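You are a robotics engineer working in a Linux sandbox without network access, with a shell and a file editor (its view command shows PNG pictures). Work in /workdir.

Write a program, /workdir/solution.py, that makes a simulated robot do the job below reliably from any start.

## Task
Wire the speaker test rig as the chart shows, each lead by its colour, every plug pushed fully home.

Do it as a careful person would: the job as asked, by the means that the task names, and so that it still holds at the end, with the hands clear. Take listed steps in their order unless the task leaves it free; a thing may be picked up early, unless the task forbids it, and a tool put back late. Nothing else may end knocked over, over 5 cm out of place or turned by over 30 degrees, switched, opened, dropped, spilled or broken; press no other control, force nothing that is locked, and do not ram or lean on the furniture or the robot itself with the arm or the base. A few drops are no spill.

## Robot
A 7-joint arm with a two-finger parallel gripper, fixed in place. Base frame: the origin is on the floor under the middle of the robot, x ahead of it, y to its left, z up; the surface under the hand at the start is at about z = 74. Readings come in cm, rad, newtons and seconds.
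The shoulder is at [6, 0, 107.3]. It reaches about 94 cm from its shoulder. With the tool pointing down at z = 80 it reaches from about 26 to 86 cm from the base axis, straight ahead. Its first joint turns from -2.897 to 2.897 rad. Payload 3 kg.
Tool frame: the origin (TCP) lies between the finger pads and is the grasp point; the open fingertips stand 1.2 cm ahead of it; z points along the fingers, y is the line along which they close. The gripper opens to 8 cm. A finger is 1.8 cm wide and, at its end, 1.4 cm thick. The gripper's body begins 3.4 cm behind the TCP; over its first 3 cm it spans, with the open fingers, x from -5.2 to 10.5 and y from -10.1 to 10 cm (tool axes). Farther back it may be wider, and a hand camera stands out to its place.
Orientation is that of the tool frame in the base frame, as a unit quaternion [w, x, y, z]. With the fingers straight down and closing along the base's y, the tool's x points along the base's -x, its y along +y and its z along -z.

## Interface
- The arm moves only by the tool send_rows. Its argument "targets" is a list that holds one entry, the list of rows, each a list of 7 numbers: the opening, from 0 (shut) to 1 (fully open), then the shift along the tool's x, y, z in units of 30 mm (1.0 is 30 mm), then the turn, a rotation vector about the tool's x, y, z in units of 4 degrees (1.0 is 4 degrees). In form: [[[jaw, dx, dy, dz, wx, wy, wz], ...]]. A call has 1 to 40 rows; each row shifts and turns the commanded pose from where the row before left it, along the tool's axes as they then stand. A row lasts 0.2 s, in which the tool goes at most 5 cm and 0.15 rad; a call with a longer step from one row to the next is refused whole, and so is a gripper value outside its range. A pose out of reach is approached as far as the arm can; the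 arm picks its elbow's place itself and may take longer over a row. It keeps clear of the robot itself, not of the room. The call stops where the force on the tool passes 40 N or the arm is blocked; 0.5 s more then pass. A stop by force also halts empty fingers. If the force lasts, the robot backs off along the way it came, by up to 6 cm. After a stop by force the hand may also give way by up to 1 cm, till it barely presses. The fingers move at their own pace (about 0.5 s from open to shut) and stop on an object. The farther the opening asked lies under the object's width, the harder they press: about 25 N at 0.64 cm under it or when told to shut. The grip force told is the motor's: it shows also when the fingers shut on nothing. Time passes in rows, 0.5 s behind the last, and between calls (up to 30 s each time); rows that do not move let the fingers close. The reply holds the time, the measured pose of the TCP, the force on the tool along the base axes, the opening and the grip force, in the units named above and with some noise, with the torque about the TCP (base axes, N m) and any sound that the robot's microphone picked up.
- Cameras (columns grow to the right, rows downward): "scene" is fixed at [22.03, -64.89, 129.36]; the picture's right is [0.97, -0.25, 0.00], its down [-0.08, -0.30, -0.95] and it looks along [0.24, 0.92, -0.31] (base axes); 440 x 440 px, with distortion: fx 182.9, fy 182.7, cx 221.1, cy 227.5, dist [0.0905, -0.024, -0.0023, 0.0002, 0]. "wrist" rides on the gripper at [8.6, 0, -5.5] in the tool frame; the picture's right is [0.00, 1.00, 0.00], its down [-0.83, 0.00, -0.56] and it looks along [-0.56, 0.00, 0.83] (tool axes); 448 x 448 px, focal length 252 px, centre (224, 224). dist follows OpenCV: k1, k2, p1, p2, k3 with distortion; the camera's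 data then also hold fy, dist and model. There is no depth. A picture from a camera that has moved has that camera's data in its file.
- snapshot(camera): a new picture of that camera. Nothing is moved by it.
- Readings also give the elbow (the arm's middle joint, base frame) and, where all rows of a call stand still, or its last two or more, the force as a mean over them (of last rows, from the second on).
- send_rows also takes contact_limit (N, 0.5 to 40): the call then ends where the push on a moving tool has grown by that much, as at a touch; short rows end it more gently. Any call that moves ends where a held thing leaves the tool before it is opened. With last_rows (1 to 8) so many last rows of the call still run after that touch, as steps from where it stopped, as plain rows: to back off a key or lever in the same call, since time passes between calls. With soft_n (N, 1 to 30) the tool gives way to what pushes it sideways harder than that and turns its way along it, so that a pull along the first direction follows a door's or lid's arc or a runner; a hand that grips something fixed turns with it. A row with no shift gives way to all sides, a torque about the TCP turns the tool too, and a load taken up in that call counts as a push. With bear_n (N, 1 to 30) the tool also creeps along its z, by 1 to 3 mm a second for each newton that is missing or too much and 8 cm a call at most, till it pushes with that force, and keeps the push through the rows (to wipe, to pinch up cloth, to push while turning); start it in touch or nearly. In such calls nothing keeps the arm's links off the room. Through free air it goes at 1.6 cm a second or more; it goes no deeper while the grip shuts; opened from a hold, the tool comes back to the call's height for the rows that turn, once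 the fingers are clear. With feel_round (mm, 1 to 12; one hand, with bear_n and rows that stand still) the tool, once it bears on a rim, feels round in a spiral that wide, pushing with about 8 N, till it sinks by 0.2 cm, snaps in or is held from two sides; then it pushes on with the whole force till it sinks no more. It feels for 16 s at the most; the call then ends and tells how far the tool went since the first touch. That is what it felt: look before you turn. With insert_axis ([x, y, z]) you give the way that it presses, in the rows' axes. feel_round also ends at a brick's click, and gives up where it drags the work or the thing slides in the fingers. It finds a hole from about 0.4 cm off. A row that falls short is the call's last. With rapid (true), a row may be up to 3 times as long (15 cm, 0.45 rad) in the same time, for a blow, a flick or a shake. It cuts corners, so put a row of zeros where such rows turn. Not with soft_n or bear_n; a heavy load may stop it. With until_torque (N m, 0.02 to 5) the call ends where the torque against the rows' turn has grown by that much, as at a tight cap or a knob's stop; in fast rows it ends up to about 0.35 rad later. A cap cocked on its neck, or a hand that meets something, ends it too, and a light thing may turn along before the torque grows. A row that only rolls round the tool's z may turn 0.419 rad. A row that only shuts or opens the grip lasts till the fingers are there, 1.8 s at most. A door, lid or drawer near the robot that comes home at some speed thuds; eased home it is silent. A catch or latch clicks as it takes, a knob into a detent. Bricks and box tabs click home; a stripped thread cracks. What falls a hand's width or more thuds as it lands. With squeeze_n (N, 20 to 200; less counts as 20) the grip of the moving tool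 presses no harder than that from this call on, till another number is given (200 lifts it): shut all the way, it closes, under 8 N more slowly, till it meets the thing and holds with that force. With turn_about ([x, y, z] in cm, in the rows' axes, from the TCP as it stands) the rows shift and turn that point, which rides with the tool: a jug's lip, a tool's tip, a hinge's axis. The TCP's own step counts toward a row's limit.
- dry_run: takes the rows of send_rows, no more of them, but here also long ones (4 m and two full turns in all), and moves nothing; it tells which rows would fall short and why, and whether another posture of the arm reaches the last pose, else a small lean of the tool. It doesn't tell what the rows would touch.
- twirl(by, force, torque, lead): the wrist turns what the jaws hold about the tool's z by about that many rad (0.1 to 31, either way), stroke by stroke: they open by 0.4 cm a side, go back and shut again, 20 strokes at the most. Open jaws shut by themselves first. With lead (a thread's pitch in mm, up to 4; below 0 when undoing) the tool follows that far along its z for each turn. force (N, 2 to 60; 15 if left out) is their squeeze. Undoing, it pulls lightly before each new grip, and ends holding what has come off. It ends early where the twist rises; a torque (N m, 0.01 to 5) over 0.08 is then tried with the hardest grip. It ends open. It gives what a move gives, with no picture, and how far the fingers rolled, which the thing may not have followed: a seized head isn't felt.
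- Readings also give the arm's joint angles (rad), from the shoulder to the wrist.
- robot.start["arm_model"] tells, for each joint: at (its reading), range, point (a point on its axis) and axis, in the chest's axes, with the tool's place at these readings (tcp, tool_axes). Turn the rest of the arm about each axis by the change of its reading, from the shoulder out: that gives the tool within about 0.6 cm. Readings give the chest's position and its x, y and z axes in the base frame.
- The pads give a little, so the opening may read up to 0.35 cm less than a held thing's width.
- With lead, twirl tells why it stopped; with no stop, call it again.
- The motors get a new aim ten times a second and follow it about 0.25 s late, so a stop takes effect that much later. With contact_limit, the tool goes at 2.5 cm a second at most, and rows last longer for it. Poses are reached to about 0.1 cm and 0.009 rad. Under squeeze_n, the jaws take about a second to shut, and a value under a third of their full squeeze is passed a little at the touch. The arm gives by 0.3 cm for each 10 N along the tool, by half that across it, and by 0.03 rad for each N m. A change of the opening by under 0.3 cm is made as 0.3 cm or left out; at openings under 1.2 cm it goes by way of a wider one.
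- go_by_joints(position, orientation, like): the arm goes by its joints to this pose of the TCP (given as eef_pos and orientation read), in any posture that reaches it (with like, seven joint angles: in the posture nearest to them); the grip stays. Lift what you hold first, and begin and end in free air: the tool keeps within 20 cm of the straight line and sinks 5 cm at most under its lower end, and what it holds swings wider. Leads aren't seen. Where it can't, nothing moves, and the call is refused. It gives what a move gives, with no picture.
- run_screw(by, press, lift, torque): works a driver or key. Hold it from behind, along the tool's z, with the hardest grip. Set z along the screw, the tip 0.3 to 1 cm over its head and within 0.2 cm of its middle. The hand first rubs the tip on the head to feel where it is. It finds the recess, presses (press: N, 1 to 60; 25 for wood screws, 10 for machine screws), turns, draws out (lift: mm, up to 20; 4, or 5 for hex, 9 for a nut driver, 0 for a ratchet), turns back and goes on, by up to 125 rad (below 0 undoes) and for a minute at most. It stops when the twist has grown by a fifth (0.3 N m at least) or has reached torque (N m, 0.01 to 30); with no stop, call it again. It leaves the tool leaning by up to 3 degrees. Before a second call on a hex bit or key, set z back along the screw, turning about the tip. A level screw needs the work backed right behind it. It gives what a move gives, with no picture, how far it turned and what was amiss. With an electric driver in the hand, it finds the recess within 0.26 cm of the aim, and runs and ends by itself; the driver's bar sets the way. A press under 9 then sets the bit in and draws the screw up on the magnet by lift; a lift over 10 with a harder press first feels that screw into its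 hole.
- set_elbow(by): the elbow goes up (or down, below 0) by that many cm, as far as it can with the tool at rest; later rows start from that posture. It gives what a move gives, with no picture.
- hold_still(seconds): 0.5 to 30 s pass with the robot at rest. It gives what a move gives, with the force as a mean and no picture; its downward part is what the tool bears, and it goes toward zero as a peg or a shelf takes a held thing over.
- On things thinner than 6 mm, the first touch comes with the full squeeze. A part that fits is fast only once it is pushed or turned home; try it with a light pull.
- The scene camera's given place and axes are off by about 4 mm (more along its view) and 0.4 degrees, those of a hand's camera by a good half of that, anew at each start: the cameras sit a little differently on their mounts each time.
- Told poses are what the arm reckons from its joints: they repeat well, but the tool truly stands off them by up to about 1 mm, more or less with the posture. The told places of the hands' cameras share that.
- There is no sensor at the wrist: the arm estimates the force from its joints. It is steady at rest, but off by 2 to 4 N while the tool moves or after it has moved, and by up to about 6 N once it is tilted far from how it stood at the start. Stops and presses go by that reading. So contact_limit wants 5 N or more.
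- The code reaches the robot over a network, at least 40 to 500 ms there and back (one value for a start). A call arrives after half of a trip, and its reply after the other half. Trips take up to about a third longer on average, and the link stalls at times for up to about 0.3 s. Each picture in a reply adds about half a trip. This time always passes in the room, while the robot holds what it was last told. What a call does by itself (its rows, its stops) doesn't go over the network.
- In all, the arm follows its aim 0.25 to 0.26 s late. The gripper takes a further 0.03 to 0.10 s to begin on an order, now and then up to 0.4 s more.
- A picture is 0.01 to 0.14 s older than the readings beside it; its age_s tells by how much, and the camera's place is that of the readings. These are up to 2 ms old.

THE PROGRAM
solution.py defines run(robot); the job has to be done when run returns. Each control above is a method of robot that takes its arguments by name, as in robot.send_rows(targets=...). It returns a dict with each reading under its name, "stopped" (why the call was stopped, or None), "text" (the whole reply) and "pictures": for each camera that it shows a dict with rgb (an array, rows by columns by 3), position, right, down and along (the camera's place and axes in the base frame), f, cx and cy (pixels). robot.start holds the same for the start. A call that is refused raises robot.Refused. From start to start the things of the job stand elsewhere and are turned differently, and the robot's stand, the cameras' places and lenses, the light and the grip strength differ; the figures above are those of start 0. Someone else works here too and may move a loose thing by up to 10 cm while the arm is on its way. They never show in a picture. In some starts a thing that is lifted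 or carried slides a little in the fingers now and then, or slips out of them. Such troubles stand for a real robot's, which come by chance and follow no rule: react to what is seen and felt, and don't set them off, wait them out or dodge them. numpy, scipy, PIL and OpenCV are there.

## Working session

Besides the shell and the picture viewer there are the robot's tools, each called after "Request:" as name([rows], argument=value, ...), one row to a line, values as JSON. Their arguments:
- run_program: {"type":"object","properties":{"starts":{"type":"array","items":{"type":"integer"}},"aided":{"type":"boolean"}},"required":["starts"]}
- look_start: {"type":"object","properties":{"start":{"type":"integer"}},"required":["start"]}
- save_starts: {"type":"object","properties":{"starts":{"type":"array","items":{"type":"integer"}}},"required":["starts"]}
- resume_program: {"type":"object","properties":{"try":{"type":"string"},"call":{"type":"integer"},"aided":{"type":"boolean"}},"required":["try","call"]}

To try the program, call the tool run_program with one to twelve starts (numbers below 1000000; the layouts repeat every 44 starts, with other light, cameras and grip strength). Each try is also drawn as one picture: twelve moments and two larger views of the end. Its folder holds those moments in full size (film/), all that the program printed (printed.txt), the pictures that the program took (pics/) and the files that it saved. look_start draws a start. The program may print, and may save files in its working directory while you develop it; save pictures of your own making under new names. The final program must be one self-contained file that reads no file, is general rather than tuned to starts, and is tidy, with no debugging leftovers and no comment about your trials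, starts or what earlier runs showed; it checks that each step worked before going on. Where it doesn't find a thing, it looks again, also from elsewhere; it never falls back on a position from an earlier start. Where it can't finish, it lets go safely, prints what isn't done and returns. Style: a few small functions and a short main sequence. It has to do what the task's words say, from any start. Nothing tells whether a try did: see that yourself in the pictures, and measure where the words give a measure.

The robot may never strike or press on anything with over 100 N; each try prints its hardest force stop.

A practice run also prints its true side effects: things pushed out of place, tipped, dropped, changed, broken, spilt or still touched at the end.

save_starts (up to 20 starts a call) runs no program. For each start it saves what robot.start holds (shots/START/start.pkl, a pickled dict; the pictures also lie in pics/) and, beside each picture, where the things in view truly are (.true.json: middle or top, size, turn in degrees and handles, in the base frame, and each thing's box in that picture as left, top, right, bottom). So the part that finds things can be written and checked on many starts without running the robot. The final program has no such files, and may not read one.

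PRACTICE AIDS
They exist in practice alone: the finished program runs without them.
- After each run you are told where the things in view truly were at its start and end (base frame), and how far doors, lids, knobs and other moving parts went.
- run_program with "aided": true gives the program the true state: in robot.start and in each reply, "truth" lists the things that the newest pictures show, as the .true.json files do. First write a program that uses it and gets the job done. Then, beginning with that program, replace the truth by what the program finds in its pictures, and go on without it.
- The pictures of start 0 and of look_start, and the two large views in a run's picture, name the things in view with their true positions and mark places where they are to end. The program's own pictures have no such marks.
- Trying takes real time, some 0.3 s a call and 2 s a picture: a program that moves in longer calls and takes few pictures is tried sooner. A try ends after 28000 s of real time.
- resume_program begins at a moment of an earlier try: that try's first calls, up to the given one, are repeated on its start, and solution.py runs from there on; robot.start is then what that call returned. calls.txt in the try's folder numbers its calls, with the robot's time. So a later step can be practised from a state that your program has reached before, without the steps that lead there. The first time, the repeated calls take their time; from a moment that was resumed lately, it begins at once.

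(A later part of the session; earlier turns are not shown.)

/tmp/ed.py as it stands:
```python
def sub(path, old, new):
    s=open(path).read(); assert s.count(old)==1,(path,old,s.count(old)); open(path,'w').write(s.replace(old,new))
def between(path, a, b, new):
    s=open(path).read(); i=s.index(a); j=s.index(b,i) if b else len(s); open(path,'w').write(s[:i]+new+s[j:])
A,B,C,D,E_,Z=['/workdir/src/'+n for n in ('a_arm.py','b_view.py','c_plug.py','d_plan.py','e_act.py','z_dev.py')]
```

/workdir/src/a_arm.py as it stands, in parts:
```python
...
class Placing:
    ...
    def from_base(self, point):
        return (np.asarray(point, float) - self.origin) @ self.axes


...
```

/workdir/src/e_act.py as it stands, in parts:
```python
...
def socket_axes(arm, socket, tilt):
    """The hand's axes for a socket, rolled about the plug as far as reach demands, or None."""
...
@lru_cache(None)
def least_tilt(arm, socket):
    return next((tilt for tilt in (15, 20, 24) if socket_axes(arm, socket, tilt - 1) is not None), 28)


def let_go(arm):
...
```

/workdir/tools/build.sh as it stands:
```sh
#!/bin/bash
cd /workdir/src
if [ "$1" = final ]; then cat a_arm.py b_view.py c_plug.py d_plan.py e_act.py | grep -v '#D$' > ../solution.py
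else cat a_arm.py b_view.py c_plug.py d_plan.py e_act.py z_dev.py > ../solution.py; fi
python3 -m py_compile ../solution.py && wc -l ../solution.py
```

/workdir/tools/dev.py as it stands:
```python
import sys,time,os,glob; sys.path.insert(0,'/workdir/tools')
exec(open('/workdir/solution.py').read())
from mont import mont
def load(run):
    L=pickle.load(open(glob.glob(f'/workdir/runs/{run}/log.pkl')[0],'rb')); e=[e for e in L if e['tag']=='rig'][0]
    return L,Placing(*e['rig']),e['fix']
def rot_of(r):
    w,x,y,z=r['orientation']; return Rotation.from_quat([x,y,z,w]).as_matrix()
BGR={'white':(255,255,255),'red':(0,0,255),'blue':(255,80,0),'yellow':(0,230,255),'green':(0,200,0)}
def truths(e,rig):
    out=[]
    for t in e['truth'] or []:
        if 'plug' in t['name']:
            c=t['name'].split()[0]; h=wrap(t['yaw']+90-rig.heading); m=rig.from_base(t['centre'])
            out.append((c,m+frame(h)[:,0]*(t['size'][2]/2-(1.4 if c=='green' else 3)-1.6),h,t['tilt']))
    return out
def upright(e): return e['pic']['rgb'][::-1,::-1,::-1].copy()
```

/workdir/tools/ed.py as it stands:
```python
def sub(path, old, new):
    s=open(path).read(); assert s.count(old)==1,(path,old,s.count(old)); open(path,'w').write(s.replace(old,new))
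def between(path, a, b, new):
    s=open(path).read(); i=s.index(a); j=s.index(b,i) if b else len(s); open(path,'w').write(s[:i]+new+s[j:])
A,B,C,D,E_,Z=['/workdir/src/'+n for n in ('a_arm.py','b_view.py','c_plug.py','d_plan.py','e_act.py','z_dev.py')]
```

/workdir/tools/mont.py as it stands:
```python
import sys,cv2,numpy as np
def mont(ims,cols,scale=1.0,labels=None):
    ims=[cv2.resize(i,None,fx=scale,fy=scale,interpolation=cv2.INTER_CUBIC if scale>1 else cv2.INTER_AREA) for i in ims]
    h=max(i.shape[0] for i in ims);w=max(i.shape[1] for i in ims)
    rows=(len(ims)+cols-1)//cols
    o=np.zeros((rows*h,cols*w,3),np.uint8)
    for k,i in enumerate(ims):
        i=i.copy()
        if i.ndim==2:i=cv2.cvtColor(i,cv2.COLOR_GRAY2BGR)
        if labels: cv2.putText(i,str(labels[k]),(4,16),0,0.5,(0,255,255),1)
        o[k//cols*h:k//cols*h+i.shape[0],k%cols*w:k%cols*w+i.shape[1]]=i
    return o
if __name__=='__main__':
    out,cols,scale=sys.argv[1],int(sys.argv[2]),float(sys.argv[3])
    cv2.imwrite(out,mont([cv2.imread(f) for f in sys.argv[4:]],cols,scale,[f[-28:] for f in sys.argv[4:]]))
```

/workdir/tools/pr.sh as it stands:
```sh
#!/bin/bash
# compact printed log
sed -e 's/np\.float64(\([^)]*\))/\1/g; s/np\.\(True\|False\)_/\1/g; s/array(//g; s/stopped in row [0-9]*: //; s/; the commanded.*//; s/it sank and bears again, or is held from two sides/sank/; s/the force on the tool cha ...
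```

Request:
run_program(starts=[64,65,66,67,70,71,75,76,77,78,79,81])

```text
start 64: the program ran to its end; ended at 787 s after 487 calls; force stops 0; side effects: none; picture: runs/035_start64/film.png
truly, at the start (base frame, cm): white lead middle [31.3, 33.3, 74.3]; white plug middle [42.1, 40.3, 74.7], turned -73.0 degrees; white plug middle [44.2, 33.6, 74.7], turned -73.0 degrees; red lead middle [16.2, 34.9, 74.3]; red plug middle [24.7, 44.6, 74.7], turned -57.0 degrees; red plug middle [28.5, 38.7, 74.7], turned -57.0 degrees; blue lead middle [48.0, 8.6, 74.3]; blue plug middle [54.4, 19.8, 74.7], turned -46.0 degrees; blue plug middle [59.3, 14.8, 74.7], turned -46.0 degrees; yellow lead middle [39.1, 18.5, 74.3]; yellow plug middle [47.1, 28.6, 74.7], turned -54.0 degrees; yellow plug middle [51.2, 22.9, 74.7], turned -54.0 degrees; green lead middle [60.5, -0.8, 74.3]; green plug middle [69.8, 7.0, 74.7], turned -67.0 degrees; green plug middle [72.6, 0.6, 74.7], turned -67.0 degrees
truly, at the end (base frame, cm): white lead middle [30.8, 42.1, 76.2]; white plug middle [33.4, 56.0, 78.5], turned -45.0 degrees; white plug middle [43.3, 46.1, 78.5], turned -45.0 degrees; red lead middle [33.3, 39.3, 76.3]; red plug middle [36.9, 52.5, 78.5], turned -45.0 degrees; red plug middle [46.5, 42.9, 78.5], turned -45.0 degrees; blue lead middle [47.2, 25.6, 76.4]; blue plug middle [51.4, 38.0, 78.5], turned -45.0 degrees; blue plug middle [61.0, 28.4, 78.5], turned -45.0 degrees; yellow lead middle [50.9, 21.7, 76.3]; yellow plug middle [54.6, 34.8, 78.5], turned -45.0 degrees; yellow plug middle [64.5, 24.9, 78.5], turned -46.0 degrees; green lead middle [65.7, 6.7, 76.4]; green plug middle [69.6, 18.7, 78.5], turned -45.0 degrees; green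 plug middle [77.7, 10.5, 78.5], turned -45.0 degrees
truly, parts that move: door lever turns from 0 (shut) to 40 (open) degrees: -0 at the start, -0 to -0 on the way, -0 at the end
All ten plugs are home.
calls 486 pictures 82 time 780.7

start 65: the program ran to its end; ended at 662 s after 412 calls; force stops 0; side effects: none; picture: runs/035_start65/film.png
truly, at the start (base frame, cm): white lead middle [47.5, -7.0, 74.3]; white plug middle [60.2, -4.9, 74.7], turned -97.0 degrees; white plug middle [59.5, -11.8, 74.7], turned -97.0 degrees; red lead middle [47.4, 6.1, 74.3]; red plug middle [60.3, 7.1, 74.7], turned -101.0 degrees; red plug middle [58.9, 0.3, 74.7], turned -101.0 degrees; blue lead middle [36.0, -28.0, 74.4]; blue plug middle [48.5, -31.2, 74.7], turned -121.0 degrees; blue plug middle [44.9, -37.3, 74.7], turned -119.0 degrees; yellow lead middle [40.2, -24.6, 74.3]; yellow plug middle [50.9, -17.8, 74.7], turned -78.0 degrees; yellow plug middle [53.2, -24.4, 74.7], turned -74.0 degrees; green lead middle [42.0, -45.6, 74.3]; green plug middle [54.1, -44.8, 74.7], turned -103.0 degrees; green plug middle [52.5, -51.6, 74.7], turned -103.0 degrees
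truly, at the end (base frame, cm): white lead middle [51.5, 2.8, 76.4]; white plug middle [63.2, 11.0, 78.5], turned -90.0 degrees; white plug middle [63.2, -3.0, 78.5], turned -90.0 degrees; red lead middle [51.5, 0.7, 76.4]; red plug middle [63.2, 6.0, 78.5], turned -90.0 degrees; red plug middle [63.2, -7.5, 78.5], turned -90.0 degrees
All ten plugs are home.
calls 411 pictures 72 time 655.1

start 66: the program ran to its end; ended at 743 s after 425 calls; force stops 0; side effects: none; picture: runs/035_start66/film.png
truly, at the start (base frame, cm): white lead middle [28.6, 28.9, 74.3]; white plug middle [38.9, 36.6, 74.7], turned -69.0 degrees; white plug middle [41.4, 30.1, 74.7], turned -69.0 degrees; red lead middle [21.1, 44.1, 74.3]; red plug middle [27.4, 55.3, 74.7], turned -45.0 degrees; red plug middle [32.3, 50.3, 74.7], turned -45.0 degrees; blue lead middle [52.1, 7.9, 74.3]; blue plug middle [58.3, 19.2, 74.7], turned -45.0 degrees; blue plug middle [63.3, 14.2, 74.7], turned -45.0 degrees; yellow lead middle [45.7, 21.7, 74.3]; yellow plug middle [54.5, 31.0, 74.7], turned -59.0 degrees; yellow plug middle [58.1, 25.0, 74.7], turned -59.0 degrees; green lead middle [63.9, -5.0, 74.3]; green plug middle [68.3, 6.3, 74.7], turned -38.0 degrees; green plug middle [73.8, 2.0, 74.7], turned -38.0 degrees
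truly, at the end (base frame, cm): white lead middle [30.3, 42.3, 76.4]; white plug middle [33.4, 56.0, 78.5], turned -45.0 degrees; white plug middle [43.3, 46.1, 78.5], turned -45.0 degrees; red lead middle [32.0, 41.3, 76.5]; red plug middle [36.9, 52.5, 78.5], turned -45.0 degrees; red plug middle [46.4, 42.9, 78.5], turned -45.0 degrees; blue lead middle [47.6, 25.0, 76.4]; yellow lead middle [51.1, 21.5, 76.3]; green lead middle [65.7, 6.7, 76.3]
truly, parts that move: door lever turns from 0 (shut) to 40 (open) degrees: -0 at the start, -0 to -0 on the way, -0 at the end
All ten plugs are home.
calls 424 pictures 71 time 736.3

start 67: the program ran to its end; ended at 807 s after 406 calls; force stops 0; side effects: none; picture: runs/035_start67/film.png
truly, at the start (base frame, cm): white lead middle [36.2, -13.5, 74.3]; white plug middle [48.7, -10.6, 74.7], turned -93.0 degrees; white plug middle [48.4, -17.6, 74.7], turned -93.0 degrees; red lead middle [40.2, -0.5, 74.3]; red plug middle [52.5, 3.3, 74.7], turned -89.0 degrees; red plug middle [52.7, -3.7, 74.7], turned -89.0 degrees; blue lead middle [38.6, -40.8, 74.4]; blue plug middle [51.5, -40.7, 74.7], turned -105.0 degrees; blue plug middle [49.6, -47.5, 74.7], turned -105.0 degrees; yellow lead middle [40.3, -35.3, 74.4]; yellow plug middle [50.5, -27.4, 74.7], turned -68.0 degrees; yellow plug middle [53.2, -33.9, 74.7], turned -68.0 degrees; green lead middle [33.4, -64.7, 74.3]; green plug middle [43.2, -57.6, 74.7], turned -71.0 degrees; green plug middle [45.5, -64.2, 74.7], turned -71.0 degrees
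truly, at the end (base frame, cm): white lead middle [46.7, -7.5, 76.0]; white plug middle [58.2, 1.0, 78.5], turned -90.0 degrees; white plug middle [58.2, -13.0, 78.5], turned -90.0 degrees; red lead middle [46.5, -9.5, 76.4]; red plug middle [58.2, -4.0, 78.5], turned -90.0 degrees; red plug middle [58.2, -17.5, 78.5], turned -90.0 degrees; blue lead middle [46.4, -31.1, 76.3]; blue plug middle [58.2, -24.5, 78.5], turned -90.0 degrees; yellow lead middle [47.1, -34.0, 76.3]; green lead middle [46.2, -56.8, 76.3]
truly, parts that move: door lever turns from 0 (shut) to 40 (open) degrees: -0 at the start, -0 to -0 on the way, -0 at the end
All ten plugs are home.
calls 405 pictures 68 time 798.5

start 70: the program ran to its end; ended at 723 s after 460 calls; force stops 0; side effects: none; picture: runs/035_start70/film.png
truly, at the start (base frame, cm): white lead middle [39.5, -5.2, 74.3]; white plug middle [50.0, 2.3, 74.7], turned -70.0 degrees; white plug middle [52.4, -4.3, 74.7], turned -70.0 degrees; red lead middle [39.0, 13.4, 74.3]; red plug middle [51.1, 18.0, 74.7], turned -85.0 degrees; red plug middle [51.7, 11.0, 74.7], turned -85.0 degrees; blue lead middle [36.0, -23.0, 74.4]; blue plug middle [48.6, -24.6, 74.7], turned -110.0 degrees; blue plug middle [46.6, -30.2, 74.7], turned -111.0 degrees; yellow lead middle [34.2, -20.7, 74.5]; yellow plug middle [44.1, -12.3, 74.7], turned -62.0 degrees; yellow plug middle [46.7, -18.7, 74.7], turned -69.0 degrees; green lead middle [43.8, -40.4, 74.3]; green plug middle [55.7, -38.1, 74.7], turned -96.0 degrees; green plug middle [55.0, -45.1, 74.7], turned -96.0 degrees
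truly, at the end (base frame, cm): white lead middle [46.6, 7.5, 76.2]; white plug middle [58.2, 16.0, 78.5], turned -90.0 degrees; white plug middle [58.2, 2.0, 78.5], turned -90.0 degrees; red lead middle [46.4, 5.5, 76.5]; red plug middle [58.2, 11.0, 78.5], turned -90.0 degrees; red plug middle [58.2, -2.5, 78.5], turned -90.0 degrees; blue lead middle [46.4, -15.6, 76.4]; blue plug middle [58.2, -9.5, 78.5], turned -90.0 degrees; blue plug middle [58.2, -23.0, 78.5], turned -90.0 degrees; yellow lead middle [46.4, -21.0, 76.3]; yellow plug middle [58.2, -14.0, 78.5], turned -90.0 degrees; yellow plug middle [58.2, -28.0, 78.5], turned -90.0 degrees; green lead middle [46.2, -41.7, 76.4]; green plug middle [57.4, -36.0, 78.5], turned -90.0 degrees; green plug middle [57.4, -47.5, 78.5], turned -90.0 degrees
truly, parts that move: door lever turns from 0 (shut) to 40 (open) degrees: -0 at the start, -0 to -0 on the way, -0 at the end
All ten plugs are home.
calls 459 pictures 78 time 716.1

start 71: the program ran to its end; ended at 624 s after 407 calls; force stops 0; side effects: none; picture: runs/035_start71/film.png
truly, at the start (base frame, cm): white lead middle [45.8, 21.4, 74.4]; white plug middle [43.7, 34.2, 74.7], turned -5.0 degrees; white plug middle [50.6, 33.3, 74.7], turned -7.0 degrees; red lead middle [41.9, 31.4, 74.3]; red plug middle [42.1, 44.2, 74.7], turned -16.0 degrees; red plug middle [48.8, 42.3, 74.7], turned -17.0 degrees; blue lead middle [52.5, 8.6, 74.3]; blue plug middle [62.0, 17.2, 74.7], turned -64.0 degrees; blue plug middle [65.1, 10.9, 74.7], turned -64.0 degrees; yellow lead middle [45.9, 17.5, 74.5]; yellow plug middle [55.3, 27.4, 74.7], turned -56.0 degrees; yellow plug middle [57.5, 20.7, 74.7], turned -55.0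 degrees; green lead middle [76.5, -7.3, 74.3]; green plug middle [76.3, 4.9, 74.7], turned -16.0 degrees; green plug middle [83.0, 2.9, 74.7], turned -16.0 degrees
truly, at the end (base frame, cm): white lead middle [36.7, 43.1, 76.3]; white plug middle [40.4, 56.0, 78.5], turned -45.0 degrees; white plug middle [50.3, 46.1, 78.5], turned -45.0 degrees; red lead middle [40.0, 39.8, 76.2]; red plug middle [44.0, 52.5, 78.5], turned -45.0 degrees; red plug middle [53.5, 42.9, 78.5], turned -45.0 degrees
All ten plugs are home.
calls 406 pictures 71 time 618.0

start 75: the program ran to its end; ended at 913 s after 578 calls; force stops 0; side effects: none; picture: runs/035_start75/film.png
truly, at the start (base frame, cm): white lead middle [41.2, 26.6, 74.3]; white plug middle [49.4, 36.2, 74.7], turned -55.0 degrees; white plug middle [53.6, 30.7, 74.7], turned -59.0 degrees; red lead middle [31.6, 31.7, 74.3]; red plug middle [38.9, 42.5, 74.7], turned -43.0 degrees; red plug middle [42.7, 37.4, 74.7], turned -49.0 degrees; blue lead middle [64.4, 4.9, 74.3]; blue plug middle [66.0, 17.7, 74.7], turned -23.0 degrees; blue plug middle [72.4, 15.0, 74.7], turned -23.0 degrees; yellow lead middle [56.9, 17.9, 74.3]; yellow plug middle [61.3, 30.1, 74.7], turned -36.0 degrees; yellow plug middle [67.0, 26.0, 74.7], turned -36.0 degrees; green lead middle [73.3, 9.5, 74.3]; green plug middle [80.2, 20.0, 74.7], turned -77.0 degrees; green plug middle [81.7, 13.2, 74.7], turned -77.0 degrees
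truly, at the end (base frame, cm): white lead middle [45.0, 42.0, 76.2]; white plug middle [47.5, 56.0, 78.5], turned -45.0 degrees; white plug middle [57.4, 46.1, 78.5], turned -45.0 degrees; red lead middle [47.3, 39.5, 76.1]; red plug middle [51.1, 52.5, 78.5], turned -45.0 degrees; red plug middle [60.6, 42.9, 78.5], turned -45.0 degrees; blue lead middle [61.6, 25.2, 76.4]; blue plug middle [65.5, 38.0, 78.5], turned -45.0 degrees; blue plug middle [75.1, 28.4, 78.5], turned -45.0 degrees; yellow lead middle [65.3, 21.5, 76.3]; green lead middle [83.3, 5.0, 76.4]; green plug middle [83.7, 18.7, 78.5], turned -45.0 degrees; green plug middle [91.9, 10.5, 78.5], turned -44.0 degrees
All ten plugs are home.
calls 577 pictures 89 time 905.6

start 76: the program ran to its end; ended at 709 s after 450 calls; force stops 0; side effects: none; picture: runs/035_start76/film.png
truly, at the start (base frame, cm): white lead middle [29.7, 32.7, 74.3]; white plug middle [37.4, 43.1, 74.7], turned -52.0 degrees; white plug middle [41.6, 37.5, 74.7], turned -52.0 degrees; red lead middle [23.5, 42.9, 74.3]; red plug middle [28.0, 55.0, 74.7], turned -36.0 degrees; red plug middle [33.7, 50.9, 74.7], turned -36.0 degrees; blue lead middle [34.2, 11.0, 74.2]; blue plug middle [43.4, 20.0, 74.7], turned -62.0 degrees; blue plug middle [46.8, 13.8, 74.7], turned -62.0 degrees; yellow lead middle [52.3, 12.9, 74.3]; yellow plug middle [53.2, 25.7, 74.7], turned -20.0 degrees; yellow plug middle [59.8, 23.3, 74.7], turned -20.0 degrees; green lead middle [62.1, 3.1, 74.3]; green plug middle [68.0, 13.7, 74.7], turned -46.0 degrees; green plug middle [72.9, 8.6, 74.7], turned -46.0 degrees
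truly, at the end (base frame, cm): white lead middle [31.2, 41.8, 76.4]; white plug middle [33.4, 56.0, 78.5], turned -45.0 degrees; white plug middle [43.3, 46.1, 78.5], turned -45.0 degrees; red lead middle [32.6, 40.1, 76.4]; red plug middle [36.9, 52.5, 78.5], turned -45.0 degrees; red plug middle [46.5, 42.9, 78.5], turned -45.0 degrees; blue lead middle [47.2, 25.6, 76.3]; blue plug middle [51.4, 38.0, 78.5], turned -45.0 degrees; blue plug middle [61.0, 28.4, 78.5], turned -45.0 degrees; yellow lead middle [51.3, 21.4, 76.2]; yellow plug middle [54.6, 34.8, 78.5], turned -45.0 degrees; yellow plug middle [64.5, 24.9, 78.5], turned -45.0 degrees; green lead middle [65.7, 6.7, 76.3]; green plug middle [69.6, 18.7, 78.5], turned -45.0 degrees; green plug middle [77.7, 10.5, 78.5], turned -45.0 degrees
All ten plugs are home.
calls 449 pictures 73 time 702.1

start 77: the program ran to its end; ended at 714 s after 466 calls; force stops 0; side effects: none; picture: runs/035_start77/film.png
truly, at the start (base frame, cm): white lead middle [46.8, -13.6, 74.3]; white plug middle [55.3, -5.2, 74.7], turned -51.0 degrees; white plug middle [59.8, -10.6, 74.7], turned -51.0 degrees; red lead middle [46.8, 11.4, 74.3]; red plug middle [59.3, 14.5, 74.7], turned -92.0 degrees; red plug middle [59.1, 7.5, 74.7], turned -92.0 degrees; blue lead middle [41.5, -29.3, 74.3]; blue plug middle [54.4, -29.8, 74.7], turned -108.0 degrees; blue plug middle [52.3, -36.5, 74.7], turned -108.0 degrees; yellow lead middle [38.0, -21.7, 74.4]; yellow plug middle [50.6, -18.4, 74.7], turned -90.0 degrees; yellow plug middle [50.2, -25.4, 74.7], turned -91.0 degrees; green lead middle [44.6, -50.8, 74.3]; green plug middle [54.2, -43.4, 74.7], turned -69.0 degrees; green plug middle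 [56.6, -50.0, 74.7], turned -69.0 degrees
truly, at the end (base frame, cm): white lead middle [51.5, 3.9, 76.1]; white plug middle [63.2, 11.0, 78.5], turned -90.0 degrees; white plug middle [63.2, -3.0, 78.5], turned -90.0 degrees; red lead middle [51.7, 1.1, 76.6]; red plug middle [63.2, 6.0, 78.5], turned -90.0 degrees; red plug middle [63.2, -7.5, 78.5], turned -90.0 degrees; blue lead middle [51.5, -22.4, 76.4]; blue plug middle [63.2, -14.5, 78.5], turned -90.0 degrees; blue plug middle [63.2, -28.0, 78.5], turned -90.0 degrees; yellow lead middle [51.6, -24.5, 76.4]; yellow plug middle [63.2, -19.0, 78.5], turned -90.0 degrees; yellow plug middle [63.2, -33.0, 78.5], turned -90.0 degrees; green lead middle [51.2, -46.7, 76.3]; green plug middle [62.4, -41.0, 78.5], turned -90.0 degrees; green plug middle [62.4, -52.5, 78.5], turned -90.0 degrees
truly, parts that move: door lever turns from 0 (shut) to 40 (open) degrees: -0 at the start, -0 to -0 on the way, -0 at the end
All ten plugs are home.
calls 465 pictures 95 time 707.2

start 78: the program ran to its end; ended at 771 s after 475 calls; force stops 0; side effects: none; picture: runs/035_start78/film.png
truly, at the start (base frame, cm): white lead middle [44.7, 28.9, 74.4]; white plug middle [48.7, 41.2, 74.7], turned -32.0 degrees; white plug middle [53.5, 37.8, 74.7], turned -30.0 degrees; red lead middle [37.5, 34.2, 74.3]; red plug middle [37.6, 47.0, 74.7], turned -16.0 degrees; red plug middle [44.4, 45.1, 74.7], turned -16.0 degrees; blue lead middle [57.1, 8.7, 74.3]; blue plug middle [67.4, 16.4, 74.7], turned -69.0 degrees; blue plug middle [69.9, 9.9, 74.7], turned -69.0 degrees; yellow lead middle [46.4, 19.3, 74.4]; yellow plug middle [57.8, 24.4, 74.7], turned -85.0 degrees; yellow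 plug middle [59.6, 17.8, 74.7], turned -79.0 degrees; green lead middle [71.8, 2.2, 74.3]; green plug middle [81.4, 9.7, 74.7], turned -69.0 degrees; green plug middle [83.9, 3.1, 74.7], turned -69.0 degrees
truly, at the end (base frame, cm): white lead middle [41.0, 38.8, 76.3]; white plug middle [44.0, 52.5, 78.5], turned -45.0 degrees; white plug middle [53.9, 42.6, 78.5], turned -45.0 degrees; red lead middle [50.6, 34.5, 77.2]; red plug middle [47.5, 48.9, 78.5], turned -44.0 degrees; red plug middle [57.1, 39.4, 78.5], turned -45.0 degrees; blue plug middle [62.0, 34.4, 78.5], turned -45.0 degrees
All ten plugs are home.
calls 474 pictures 82 time 763.8

start 79: the program ran to its end; ended at 713 s after 446 calls; force stops 0; side effects: none; picture: runs/035_start79/film.png
truly, at the start (base frame, cm): white lead middle [39.7, 28.2, 74.3]; white plug middle [42.4, 40.8, 74.7], turned -28.0 degrees; white plug middle [48.6, 37.5, 74.7], turned -28.0 degrees; red lead middle [27.5, 46.1, 74.3]; red plug middle [36.1, 55.7, 74.7], turned -58.0 degrees; red plug middle [39.9, 49.8, 74.7], turned -58.0 degrees; blue lead middle [61.6, 8.4, 74.3]; blue plug middle [67.8, 19.7, 74.7], turned -44.0 degrees; blue plug middle [72.8, 14.8, 74.7], turned -44.0 degrees; yellow lead middle [50.4, 18.0, 74.3]; yellow plug middle [54.9, 30.0, 74.7], turned -36.0 degrees; yellow plug middle [60.6, 25.9, 74.7], turned -36.0 degrees; green lead middle [69.2, -8.8, 74.3]; green plug middle [67.0, 3.1, 74.7], turned -6.0 degrees; green plug middle [73.9, 2.3, 74.7], turned -6.0 degrees
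truly, at the end (base frame, cm): white lead middle [38.3, 41.7, 76.2]; white plug middle [40.5, 56.0, 78.5], turned -45.0 degrees; white plug middle [50.3, 46.1, 78.5], turned -45.0 degrees; red lead middle [39.7, 40.2, 76.4]; red plug middle [44.0, 52.5, 78.5], turned -45.0 degrees; red plug middle [53.5, 42.9, 78.5], turned -45.0 degrees; green lead middle [72.8, 6.7, 76.3]; green plug middle [76.6, 18.7, 78.5], turned -45.0 degrees
truly, parts that move: door lever turns from 0 (shut) to 40 (open) degrees: -0 at the start, -0 to -0 on the way, -0 at the end
All ten plugs are home.
calls 445 pictures 71 time 705.8

start 81: the program ran to its end; ended at 829 s after 503 calls; force stops 0; side effects: none; picture: runs/035_start81/film.png
truly, at the start (base frame, cm): white lead middle [43.7, 36.9, 74.3]; white plug middle [51.7, 47.0, 74.7], turned -54.0 degrees; white plug middle [55.8, 41.3, 74.7], turned -54.0 degrees; red lead middle [29.9, 48.1, 74.3]; red plug middle [42.3, 51.7, 74.7], turned -58.0 degrees; blue lead middle [60.7, 6.0, 74.4]; blue plug middle [59.6, 18.8, 74.7], turned -10.0 degrees; blue plug middle [66.5, 17.6, 74.7], turned -11.0 degrees; yellow lead middle [47.3, 28.6, 74.3]; yellow plug middle [58.0, 35.7, 74.7], turned -72.0 degrees; yellow plug middle [60.1, 29.0, 74.7], turned -72.0 degrees; green lead middle [68.9, 5.3, 74.3]; green plug middle [76.0, 15.0, 74.7], turned -51.0 degrees; green plug middle [80.2, 9.5, 74.7], turned -54.0 degrees
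truly, at the end (base frame, cm): white lead middle [41.9, 45.3, 76.1]; white plug middle [44.0, 59.5, 78.5], turned -45.0 degrees; white plug middle [53.9, 49.6, 78.5], turned -45.0 degrees; red lead middle [43.1, 43.8, 76.4]; red plug middle [47.5, 56.0, 78.5], turned -45.0 degrees; red plug middle [57.1, 46.5, 78.5], turned -45.0 degrees; blue lead middle [58.2, 28.5, 76.4]; yellow lead middle [61.7, 25.0, 76.3]; green lead middle [76.4, 10.2, 76.3]; green plug middle [88.3, 14.1, 78.5], turned -45.0 degrees
truly, parts that move: door lever turns from 0 (shut) to 40 (open) degrees: -0 at the start, -0 to -0 on the way, -0 at the end
All ten plugs are home.
calls 502 pictures 87 time 822.3
```

```bash
cd /workdir && python3 tools/sum.py 035 | sed 's/| short [0-9.]* //; s/score [0-9.]*//; s/| lift at.*| feel/| feel/' | cut -c1-230; cat tools/top.py | head -20; python3 tools/top.py 035_start78 035_start75
```

```text
# 035_start64 0 ] 28 0.1 | order 0312257446689
   35 white 2 [ -3.6 -28.4 74.7 -61. 0.7 6.3] cost 1.88 at [-15.9 -2.8 2. ] head -45 tilt 8 w 2.2 side 0.0 CABLE  | opening 0.32  | put down at [-23.9 -11.9 75.4] | [153] stop in ['put_down']: contact | [154] stop in ['put_down']:
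   57 blue 4 [-12.5 -40.5 74.6 -0.5 1.6 -6.2] cost 1.54 at [-9. 0.2 0.7] head -0 tilt 8 w 2.2 side 0.0 CABLE  | opening 0.32  | put down at [-29.6 -24.3 75.4] | NOT PLUGGED
   69 blue 6 [-22.7 -39.7 74.8 -82.4 -0.5 10.3] cost 0.11 at [-0.2 -0. 0.9] head -82 tilt 15 w 3.0 side 0.0 fit  | opening 1.33  | lift at [-2. 0.] | [352] short in ['plug_in']: can: row 8 (row 8: joint 6, 7 at its end (1 is at th
   final 0.09 0.08 0.05 0.07 0.08 0.06 0.04 0.11 0.12 0.07 ['All ten plugs are home.', 'calls 486 pictures 82 time 780.7']
# 035_start65 2  27 0.11 | order 1023547689
   final 0.08 0.09 0.11 0.07 0.11 0.10 0.08 0.11 0.07 0.06 ['All ten plugs are home.', 'calls 411 pictures 72 time 655.1']
# 035_start66 0  29 0.16 | order 31002547689
   26 white 0 [-11.4 -17.3 74.8 -23.5 1.2 -2.1] cost 1.66 at [-11.9 0.5 0.6] head -33 tilt 8 w 2.2 side 0.0 CABLE  | opening 0.31  | put down at [-19.5 -1.7 75.4] | NOT PLUGGED
   final 0.07 0.13 0.01 0.03 0.08 0.00 0.04 0.03 0.04 0.03 ['All ten plugs are home.', 'calls 424 pictures 71 time 736.3']
# 035_start67 0 ] 29 0.1 | order 0231547689
   final 0.03 0.08 0.06 0.06 0.16 0.12 0.13 0.14 0.13 0.13 ['All ten plugs are home.', 'calls 405 pictures 68 time 798.5']
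# 035_start70 0  29 0.15 | order 023157446689
   53 blue 4 [-11. -40.2 74.4 -35.4 0.8 -1.7] cost 1.49 at [-5. -0.1 0.9] head -34 tilt 8 w 2.2 side 0.0 CABLE  | opening 0.27  | put down at [-15.3 -31.7 75.4] | NOT PLUGGED
   63 blue 6 [-13.4 -45.1 74.7 -42.2 -0.6 6.8] cost 1.49 at [ 0.6 -0.2 0.9] head -42 tilt 15 w 2.3 side 0.0 BODY  | opening 1.33  | put down at [-16.4 -47.3 75.7] | NOT PLUGGED
   67 blue 6 [-16.1 -46.1 74.7 -54.6 -0.6 1.4] cost 0.00 at [-0.5 -0. 1. ] head -55 tilt 15 w 3.0 side 0.0 fit  | opening 1.33  | feel [ 2.07 -0.04 -0.04] sank | push 25.5, past home 0.12 | gap 6 blue 0.35  0.70  | push 30.0, 
   final 0.05 0.01 0.05 0.09 0.05 0.06 0.09 0.09 0.15 0.12 ['All ten plugs are home.', 'calls 459 pictures 78 time 716.1']
# 035_start71 0  29 0.13 | order 0132547689
   final 0.02 0.08 0.06 0.13 0.12 0.08 0.06 0.11 0.16 0.09 ['All ten plugs are home.', 'calls 406 pictures 71 time 618.0']
# 035_start75 0  29 0.08 | order 031752244699899
   47 white 2 [ -2.7 -28.4 74.7 -68.1 2.9 4.7] cost 1.87 at [-15.4 -4.9 2.6] head -42 tilt 8 w 2.2 side 0.0 CABLE  y>w | opening 0.29  | put down at [-24.9 -12.4 75.4] | [225] stop in ['put_down']: contact | NOT PLUGGED
   57 blue 4 [-15.6 -40.5 74.7 22.9 0.9 -3.5] cost 1.38 at [-4.9 -0. 0.6] head 24 tilt 8 w 2.2 side 0.0 CABLE  y>w | opening 0.29  | put down at [-28.8 -43.6 75.4] | NOT PLUGGED
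   73 green 9 [ -6.9 -54.4 74.7 -32.8 1.1 3.6] cost 0.13 at [-0.5 -0.2 0.9] head -33 tilt 15 w 2.3 side 0.0 fit  y>w | opening 1.33  | lift at [-3.2 -0. ] | held [ 0.62 0.05 -1.34 -0.25 -11.41 0.18] 0.76  front -11.9 | put down at
   78 green 9 [-10.8 -56.4 74.7 1. -0.5 5.9] cost 0.01 at [-0.5 -0. 0.9] head 1 tilt 15 w 3.0 side 0.0 fit  y>w | opening 1.33  | lift at [ 0. -0.] | held [ 0.63 0.06 -1.3 0.03 -12.2 0.07] 0.79  front -12.7 | put down at [-11.5 -6
   89 green 9 [ -7.6 -60.2 74.7 -39.4 1. 4.1] cost 0.22 at [-0.5 -0. 0.9] head -19 tilt 15 w 3.7 side 0.0 fit  y>w | opening 1.33  | lift at [-2.7 -0. ] | held [ 0.52 0.04 -1.27 0.03 -12.81 0.03] 0.76  front -13.3 | put down at [-
   final 0.07 0.04 0.09 0.10 0.14 0.07 0.10 0.11 0.07 0.06 ['All ten plugs are home.', 'calls 577 pictures 89 time 905.6']
# 035_start76 0  29 0.16 | order 23107546689
   38 yellow 7 [ -6. -42.2 74.8 25.8 1.2 -1.2] cost 0.00 at [-0.5 0. 0.9] head 26 tilt 15 w 3.0 side 0.0 fit  | opening 1.32  | feel [2.07 0.02 0. ] sank | push 27.7, past home 0.33 | gap 7 yellow 0.35  0.66  | push 30.4, past 
   57 blue 6 [-22.4 -41.2 74.9 -82. -1.1 9.5] cost 0.02 at [-0.5 -0. 0.9] head -82 tilt 15 w 3.0 side 0.0 fit  | opening 1.32  | lift at [-3. -0.] | held [ 0.53 -0.05 -1.36 -0.08 -15. 0.04] 0.82  front -15.5 | put down at [-17.5 -
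   final 0.12 0.13 0.15 0.07 0.04 0.08 0.09 0.08 0.05 0.06 ['All ten plugs are home.', 'calls 449 pictures 73 time 702.1']
# 035_start77 0 ] 29 0.1 | order 5798024631
   69 blue 4 [-10.6 -40.9 74.6 -19.3 2.1 -6. ] cost 1.64 at [-0.5 0.2 1. ] head 11 tilt 15 w 3.6 side 1.0 fit  | opening 1.32  | feel [ 1.97 0.01 -0.03] sank | push 26.2, past home 0.27 | gap 4 blue 0.09  0.72 
   final 0.07 0.05 0.08 0.03 0.06 0.11 0.01 0.03 0.07 0.30 0.07 0.03 0.02 0.00 0.04 0.09 0.04 0.06 0.14 0.10 ['All ten plugs are home.', 'calls 465 pictures 95 time 707.2']
# 035_start78 3  28 0.15 | order 2310007446589
   35 white 0 [ -6.4 -11.3 74.7 4.2 1.8 2.8] cost 0.27 at [-0.5 0.2 0.9] head -6 tilt 15 w 2.6 side 0.0 fit  | [150] stop in ['take']: contact | opening 2.60 force 0 | NOT PLUGGED
   39 white 0 [ -6.3 -11.3 74.8 2.9 2.1 3.1] cost 1.34 at [-3.9 -0. 0.6] head 3 tilt 8 w 2.2 side 0.0 CABLE  | opening 0.28  | put down at [-15.9 -11.3 75.4] | NOT PLUGGED
   57 blue 4 [-10.5 -41.6 74.6 -23.8 0.4 6.4] cost 1.49 at [-6.8 0.1 0.7] head -26 tilt 8 w 2.2 side 0.0 CABLE  | opening 0.30  | put down at [-23.8 -39.6 75.4] | NOT PLUGGED
   final -0.00 0.09 0.05 0.10 0.15 0.11 0.11 0.15 0.13 0.08 ['All ten plugs are home.', 'calls 474 pictures 82 time 763.8']
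# 035_start79 0  29 0.12 | order 02311547689
   32 red 1 [-4.8 2.5 74.8 19. 1.5 1.5] cost 1.50 at [-3.9 -0.1 0.6] head 24 tilt 8 w 2.2 side 1.0 CABLE  | opening 0.23  | put down at [-14.9 4.1 75.4] | NOT PLUGGED
   final 0.12 0.13 0.11 0.08 0.11 0.09 0.14 0.13 0.12 0.18 ['All ten plugs are home.', 'calls 445 pictures 71 time 705.8']
# 035_start81 0  29 0.18 | order 027531144689
   52 red 1 [-6. 2.4 74.7 32.6 1.2 -0.9] cost 0.82 at [-1.3 0. 0.9] head 3 tilt 20 w 4.3 side 0.0 fit  | opening 1.34  | lift at [-3.6 1. ] | held [ 1.94 0.02 -1.82 0.14 -19.12 -0.06] 0.65  front -20.1 | put down at [-12.3 3.4 75.
   63 blue 4 [-17.4 -39.2 74.7 30.4 0.2 -0.9] cost 1.33 at [-3.8 -0.1 0.6] head 33 tilt 8 w 2.2 side 0.0 CABLE  | opening 0.26 force 34 | put down at [-28.4 -33.4 75.4] | NOT PLUGGED
   69 blue 4 [-23.9 -32.8 74.7 20.2 -0.2 2.3] cost 0.02 at [-0.5 -0. 0.9] head 20 tilt 15 w 3.0 side 0.0 fit  | opening 1.34  | feel [ 1.42 -0.11 0.18] sank | push 25.9, past home 0.30 | gap 4 blue 0.28  0.72  | push 25.4, past ho
   76 blue 6 [-15.1 -44.8 74.7 -50.9 0.2 7.5] cost 1.10 at [-0.2 -0.2 1.4] head -51 tilt 15 w 2.3 side 0.0 fit  | opening 1.34  | feel [ 1.43 -0.12 0.14] sank | push 25.3, past home 0.37 | gap 6 blue 0.04  0.64 
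   88 green 9 [-10.5 -61.1 74.6 -17.8 1.1 4.6] cost 0.00 at [-0.5 0. 1. ] head -18 tilt 15 w 3.0 side 0.0 fit  | opening 1.34  | feel [ 1.09 0. -0. ] sank | push 27.1, past home 0.18 | gap 9 green 0.30  0.74  | push 25.5, past hom
   final 0.07 0.05 0.08 0.11 0.13 0.09 0.08 0.13 0.08 0.14 ['All ten plugs are home.', 'calls 502 pictures 87 time 822.3']
exec(open('/workdir/tools/dev.py').read())
print=real_print
def top(L,rig,fix,ks):
    S=8; xs=np.arange(2,-42,-1/S); ys=np.arange(12,-74,-1/S)
    G=np.stack(np.meshgrid(xs,ys,CABLE_Z,indexing='ij'),-1)[:,:,0]
    best=np.full(G.shape[:2],1e9); out=np.zeros(G.shape[:2]+(3,),np.uint8)
    for k in ks:
        l=Look(L[k]['pic'],fix,rig); px=l.project(G); d=np.abs(G[...,1]-l.place[1])
        ok=(px>1).all(-1)&(px<446).all(-1)&(d<best); best[ok]=d[ok]; out[ok]=pick(l.rgb,px)[ok][:,::-1]
    return out
ims=[]
for run in sys.argv[1:]:
    L,rig,fix=load(run); ks=[k for k in range(14) if L[k]['tag']=='look_down'][:3]
    im=top(L,rig,fix,ks); cv2.putText(im,run,(5,20),0,0.6,(0,255,255),1); ims.append(im)
if len(ims)%2: ims.append(ims[0]*0)
cv2.imwrite('/workdir/v/a.png',np.vstack([np.hstack(ims[i:i+2]) for i in range(0,len(ims),2)]))
```

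```bash
cd /workdir && bash tools/pr.sh 035_start75 | awk '/green 9/{p=1} p' | cut -c1-150 | grep -v "^ gap [0-8] .* 2$\|above\|opening\|^ short"; bash tools/pr.sh 035_start76 | awk '/blue 6/{p=1} /green/{p=0} p' | cut -c1-150| grep -v "above\|opening\|^ short"; bash tools/pr.sh 035_start64 | awk '/blue 6/{p=1} /green/{p=0} p' | cut -c1-190| grep -v "above\|opening\|^ short"; python3 - <<'EOF'
exec(open('/workdir/tools/dev.py').read())
ims=[];lab=[]
for run,ks in (('035_start78',(-8,-7,-6,-5)),('035_start75',(-4,-3,-2,-1))):
    L,rig,fix=load(run)
    P=[e for e in L if e['tag']=='inspect_sockets']
    P.sort(key=lambda e:-rig.from_base(e['pic']['position'])[1])
    for k in ks: ims.append(upright(P[k])); lab.append(run)
cv2.imwrite('/workdir/v/a.png',mont(ims,4,0.85,lab))
EOF
```

```text
== 73 green 9 [ -6.9 -54.4 74.7 -32.8 1.1 3.6] cost 0.13 at [-0.5 -0.2 0.9] head -33 tilt 15 w 2.3 side 0.0 fit score 4.2 y>w
 lift at [-3.2 -0. ]
 held [ 0.62 0.05 -1.34 -0.25 -11.41 0.18] 0.76 guess [ 0.25 0. -1.11 0. -15. 0. ] front -11.9
 hole [ 0. -0.01 -0.03]
 put down at [-11.5 -56.6 75.7]
 NOT PLUGGED
== 78 green 9 [-10.8 -56.4 74.7 1. -0.5 5.9] cost 0.01 at [-0.5 -0. 0.9] head 1 tilt 15 w 3.0 side 0.0 fit score 4.1 y>w
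 lift at [ 0. -0.]
 held [ 0.63 0.06 -1.3 0.03 -12.2 0.07] 0.79 guess [ 0.27 -0. -1.09 0. -15. 0. ] front -12.7
 hole [ 0. 0.01 -0.02]
 put down at [-11.5 -60.4 75.7]
 NOT PLUGGED
== 83 green 8 [ -8. -53.1 74.6 4.7 1.6 -5.1] cost 0.00 at [-0.5 -0. 1. ] head 5 tilt 15 w 3.0 side 0.0 fit score 4.0 y>w
 lift at [-2.2 -0. ]
 held [ 0.48 0.11 -1.25 0.01 -13.95 -0.03] 0.78 guess [ 0.23 -0. -1.18 0. -15. 0. ] front -14.4
 hole [0. 0.01 0.01]
 feel [ 1.19 -0.06 -0. ] sank
 push 26.4, past home 0.25
 gap 8 green 0.09 share 0.57 dy -0.08 pitch -0 roll -3 1
== 89 green 9 [ -7.6 -60.2 74.7 -39.4 1. 4.1] cost 0.22 at [-0.5 -0. 0.9] head -19 tilt 15 w 3.7 side 0.0 fit score 4.2 y>w
 lift at [-2.7 -0. ]
 held [ 0.52 0.04 -1.27 0.03 -12.81 0.03] 0.76 guess [ 0.25 -0. -1.1 0. -15. 0. ] front -13.3
 hole [ 0. -0.01 -0.02]
 put down at [-11.5 -62.2 75.7]
 NOT PLUGGED
 travel refused [-12. -64. 92.]
== 94 green 9 [ -9.9 -62.5 74.7 -55.4 0.7 4.3] cost 0.15 at [-0.5 0. 0.9] head -55 tilt 15 w 3.0 side -2.2 fit score 4.2 y>w
 lift at [-1.8 -1.2]
 held [ 0.53 0.07 -1.22 0.01 -13.56 0.07] 0.77 guess [ 0.21 0. -1.12 0. -15. 0. ] front -14.1
 hole [ 0. -0.01 -0.02]
 feel [ 1.25 -0.04 0.01] sank
 push 26.0, past home 0.29
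 gap 9 green 0.09 share 0.61 dy -0.02 pitch -0 roll -18 1
 gap 9 green 0.06 share 0.72 dy -0.03 pitch -0 roll -20 2
All ten plugs are home.
calls 577 pictures 89 time 905.6
== 57 blue 6 [-22.4 -41.2 74.9 -82. -1.1 9.5] cost 0.02 at [-0.5 -0. 0.9] head -82 tilt 15 w 3.0 side 0.0 fit score 4.2
 lift at [-3. -0.]
 held [ 0.53 -0.05 -1.36 -0.08 -15. 0.04] 0.82 guess [ 0.24 0. -1.12 0. -15. 0. ] front -15.5
 hole [ 0. -0.04 0.06]
 put down at [-17.5 -46.2 75.7]
 [319] stop in ['move', 'creep', 'put_down', 'work_on']: contact
 NOT PLUGGED
 [323] short in ['move', 'creep', 'withdraw']: can: row 18 (row 18: joint 6, 7 at its end (1 is at the shoulder); short by 0.6 cm and 0.017 rad)
j
 [324] short in ['move', 'rise', 'look_down']: can: row 1 (row 1: joint 6, 7 at its end (1 is at the shoulder); short by 1.1 cm and 0.017 rad)
joi
== 62 blue 6 [-16.8 -46. 74.7 -31.1 1.9 -0.1] cost 0.00 at [-0.5 -0. 0.9] head -31 tilt 15 w 3.0 side 0.0 fit score 4.2
 lift at [-0. -0.]
 held [ 0.55 -0.06 -1.23 -0. -13.94 0.05] 0.82 guess [ 0.25 -0. -1.06 0. -15. 0. ] front -14.4
 hole [0. 0.02 0.02]
 feel [ 1.98 -0.05 0. ] sank
 push 26.4, past home 0.31
 gap 6 blue 0.15 share 0.64 dy -0.02 pitch 0 roll -3 1
== 69 blue 6 [-22.7 -39.7 74.8 -82.4 -0.5 10.3] cost 0.11 at [-0.2 -0. 0.9] head -82 tilt 15 w 3.0 side 0.0 fit score 4.3
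 lift at [-2. 0.]
 [352] short in ['move', 'creep', 'plug_in']: can: row 8 (row 8: joint 6, 7 at its end (1 is at the shoulder); short by 0.6 cm and 0.017 rad)
joi
 put down at [-18.2 -45.7 75.7]
 NOT PLUGGED
 [361] short in ['move', 'creep', 'withdraw']: can: row 19 (row 19: joint 6, 7 at its end (1 is at the shoulder); short by 0.7 cm and 0.017 rad)
j
 [362] short in ['move', 'rise', 'look_down']: can: row 1 (row 1: joint 6, 7 at its end (1 is at the shoulder); short by 1.1 cm and 0.017 rad)
joi
== 73 blue 6 [-17.7 -45.4 74.7 -34.8 1.8 2.5] cost 0.00 at [-0.5 -0. 0.9] head -35 tilt 15 w 3.0 side 0.0 fit score 4.2
 lift at [-0. -0.]
 held [ 0.42 -0.09 -1.23 -0.02 -13.94 -0.04] 0.75 guess [ 0.2 -0. -1.11 0. -15. 0. ] front -14.4
 hole [0. 0. 0.]
 feel [ 1.99 -0. -0.02] sank
 push 26.4, past home 0.23
 gap 6 blue 0.01 share 0.69 dy 0.00 pitch -0 roll 3 1
```

View /workdir/v/a.png

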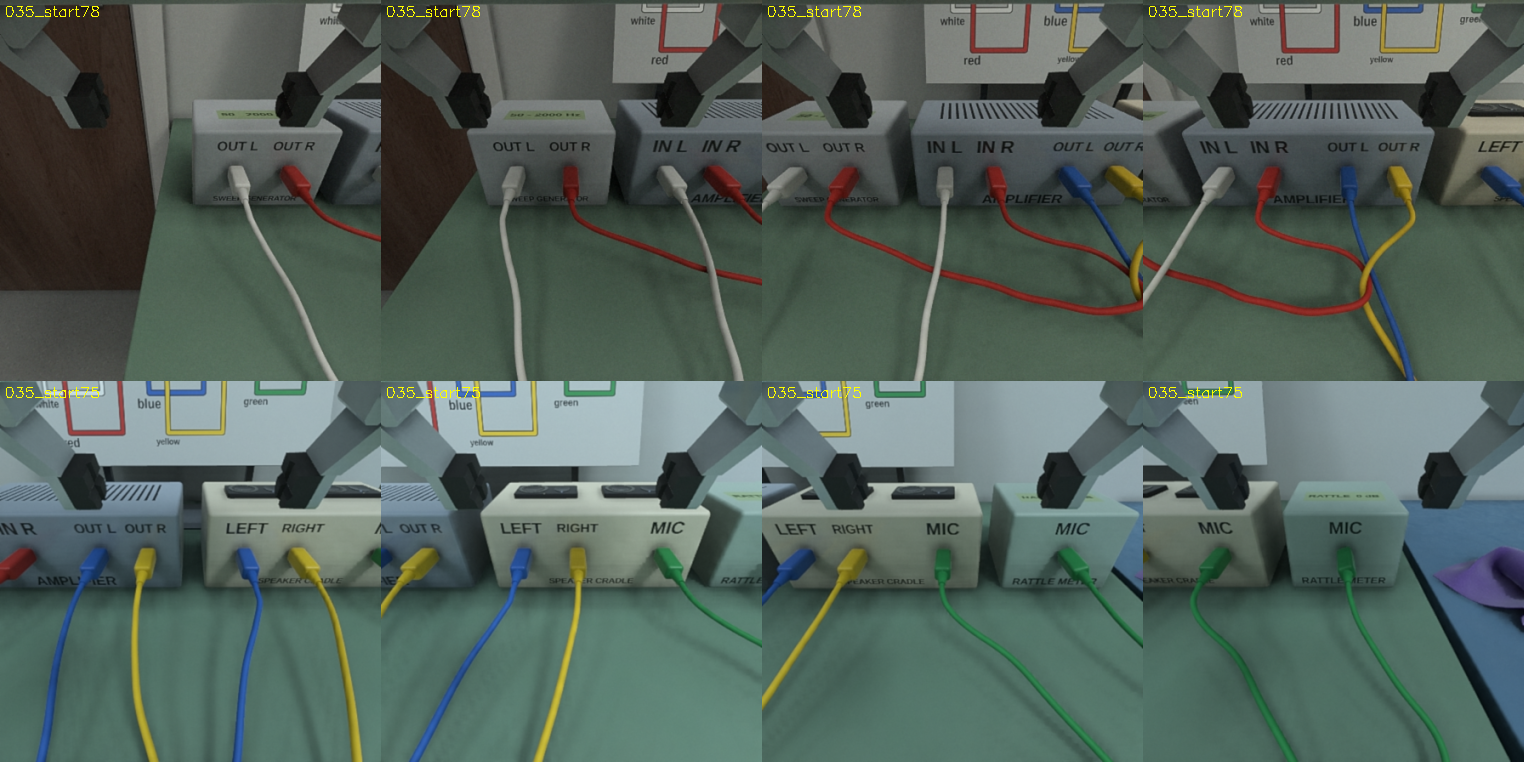

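```bash
cd /workdir && python3 - <<'EOF'
exec(open('tools/ed.py').read())
sub(E_,"""def least_tilt(arm, socket):
    return next((tilt for tilt in (15, 20, 24) if socket_axes(arm, socket, tilt - 1) is not None), 28)
""",'''def least_tilt(arm, socket):
    """The least lean of the hand that reaches a socket, even if the plug tips a little in the fingers."""
    return next((tilt for tilt in (15, 20, 24) if socket_axes(arm, socket, tilt - 4) is not None), 28)
''')
EOF
bash tools/build.sh
```

```text
1201 ../solution.py
```

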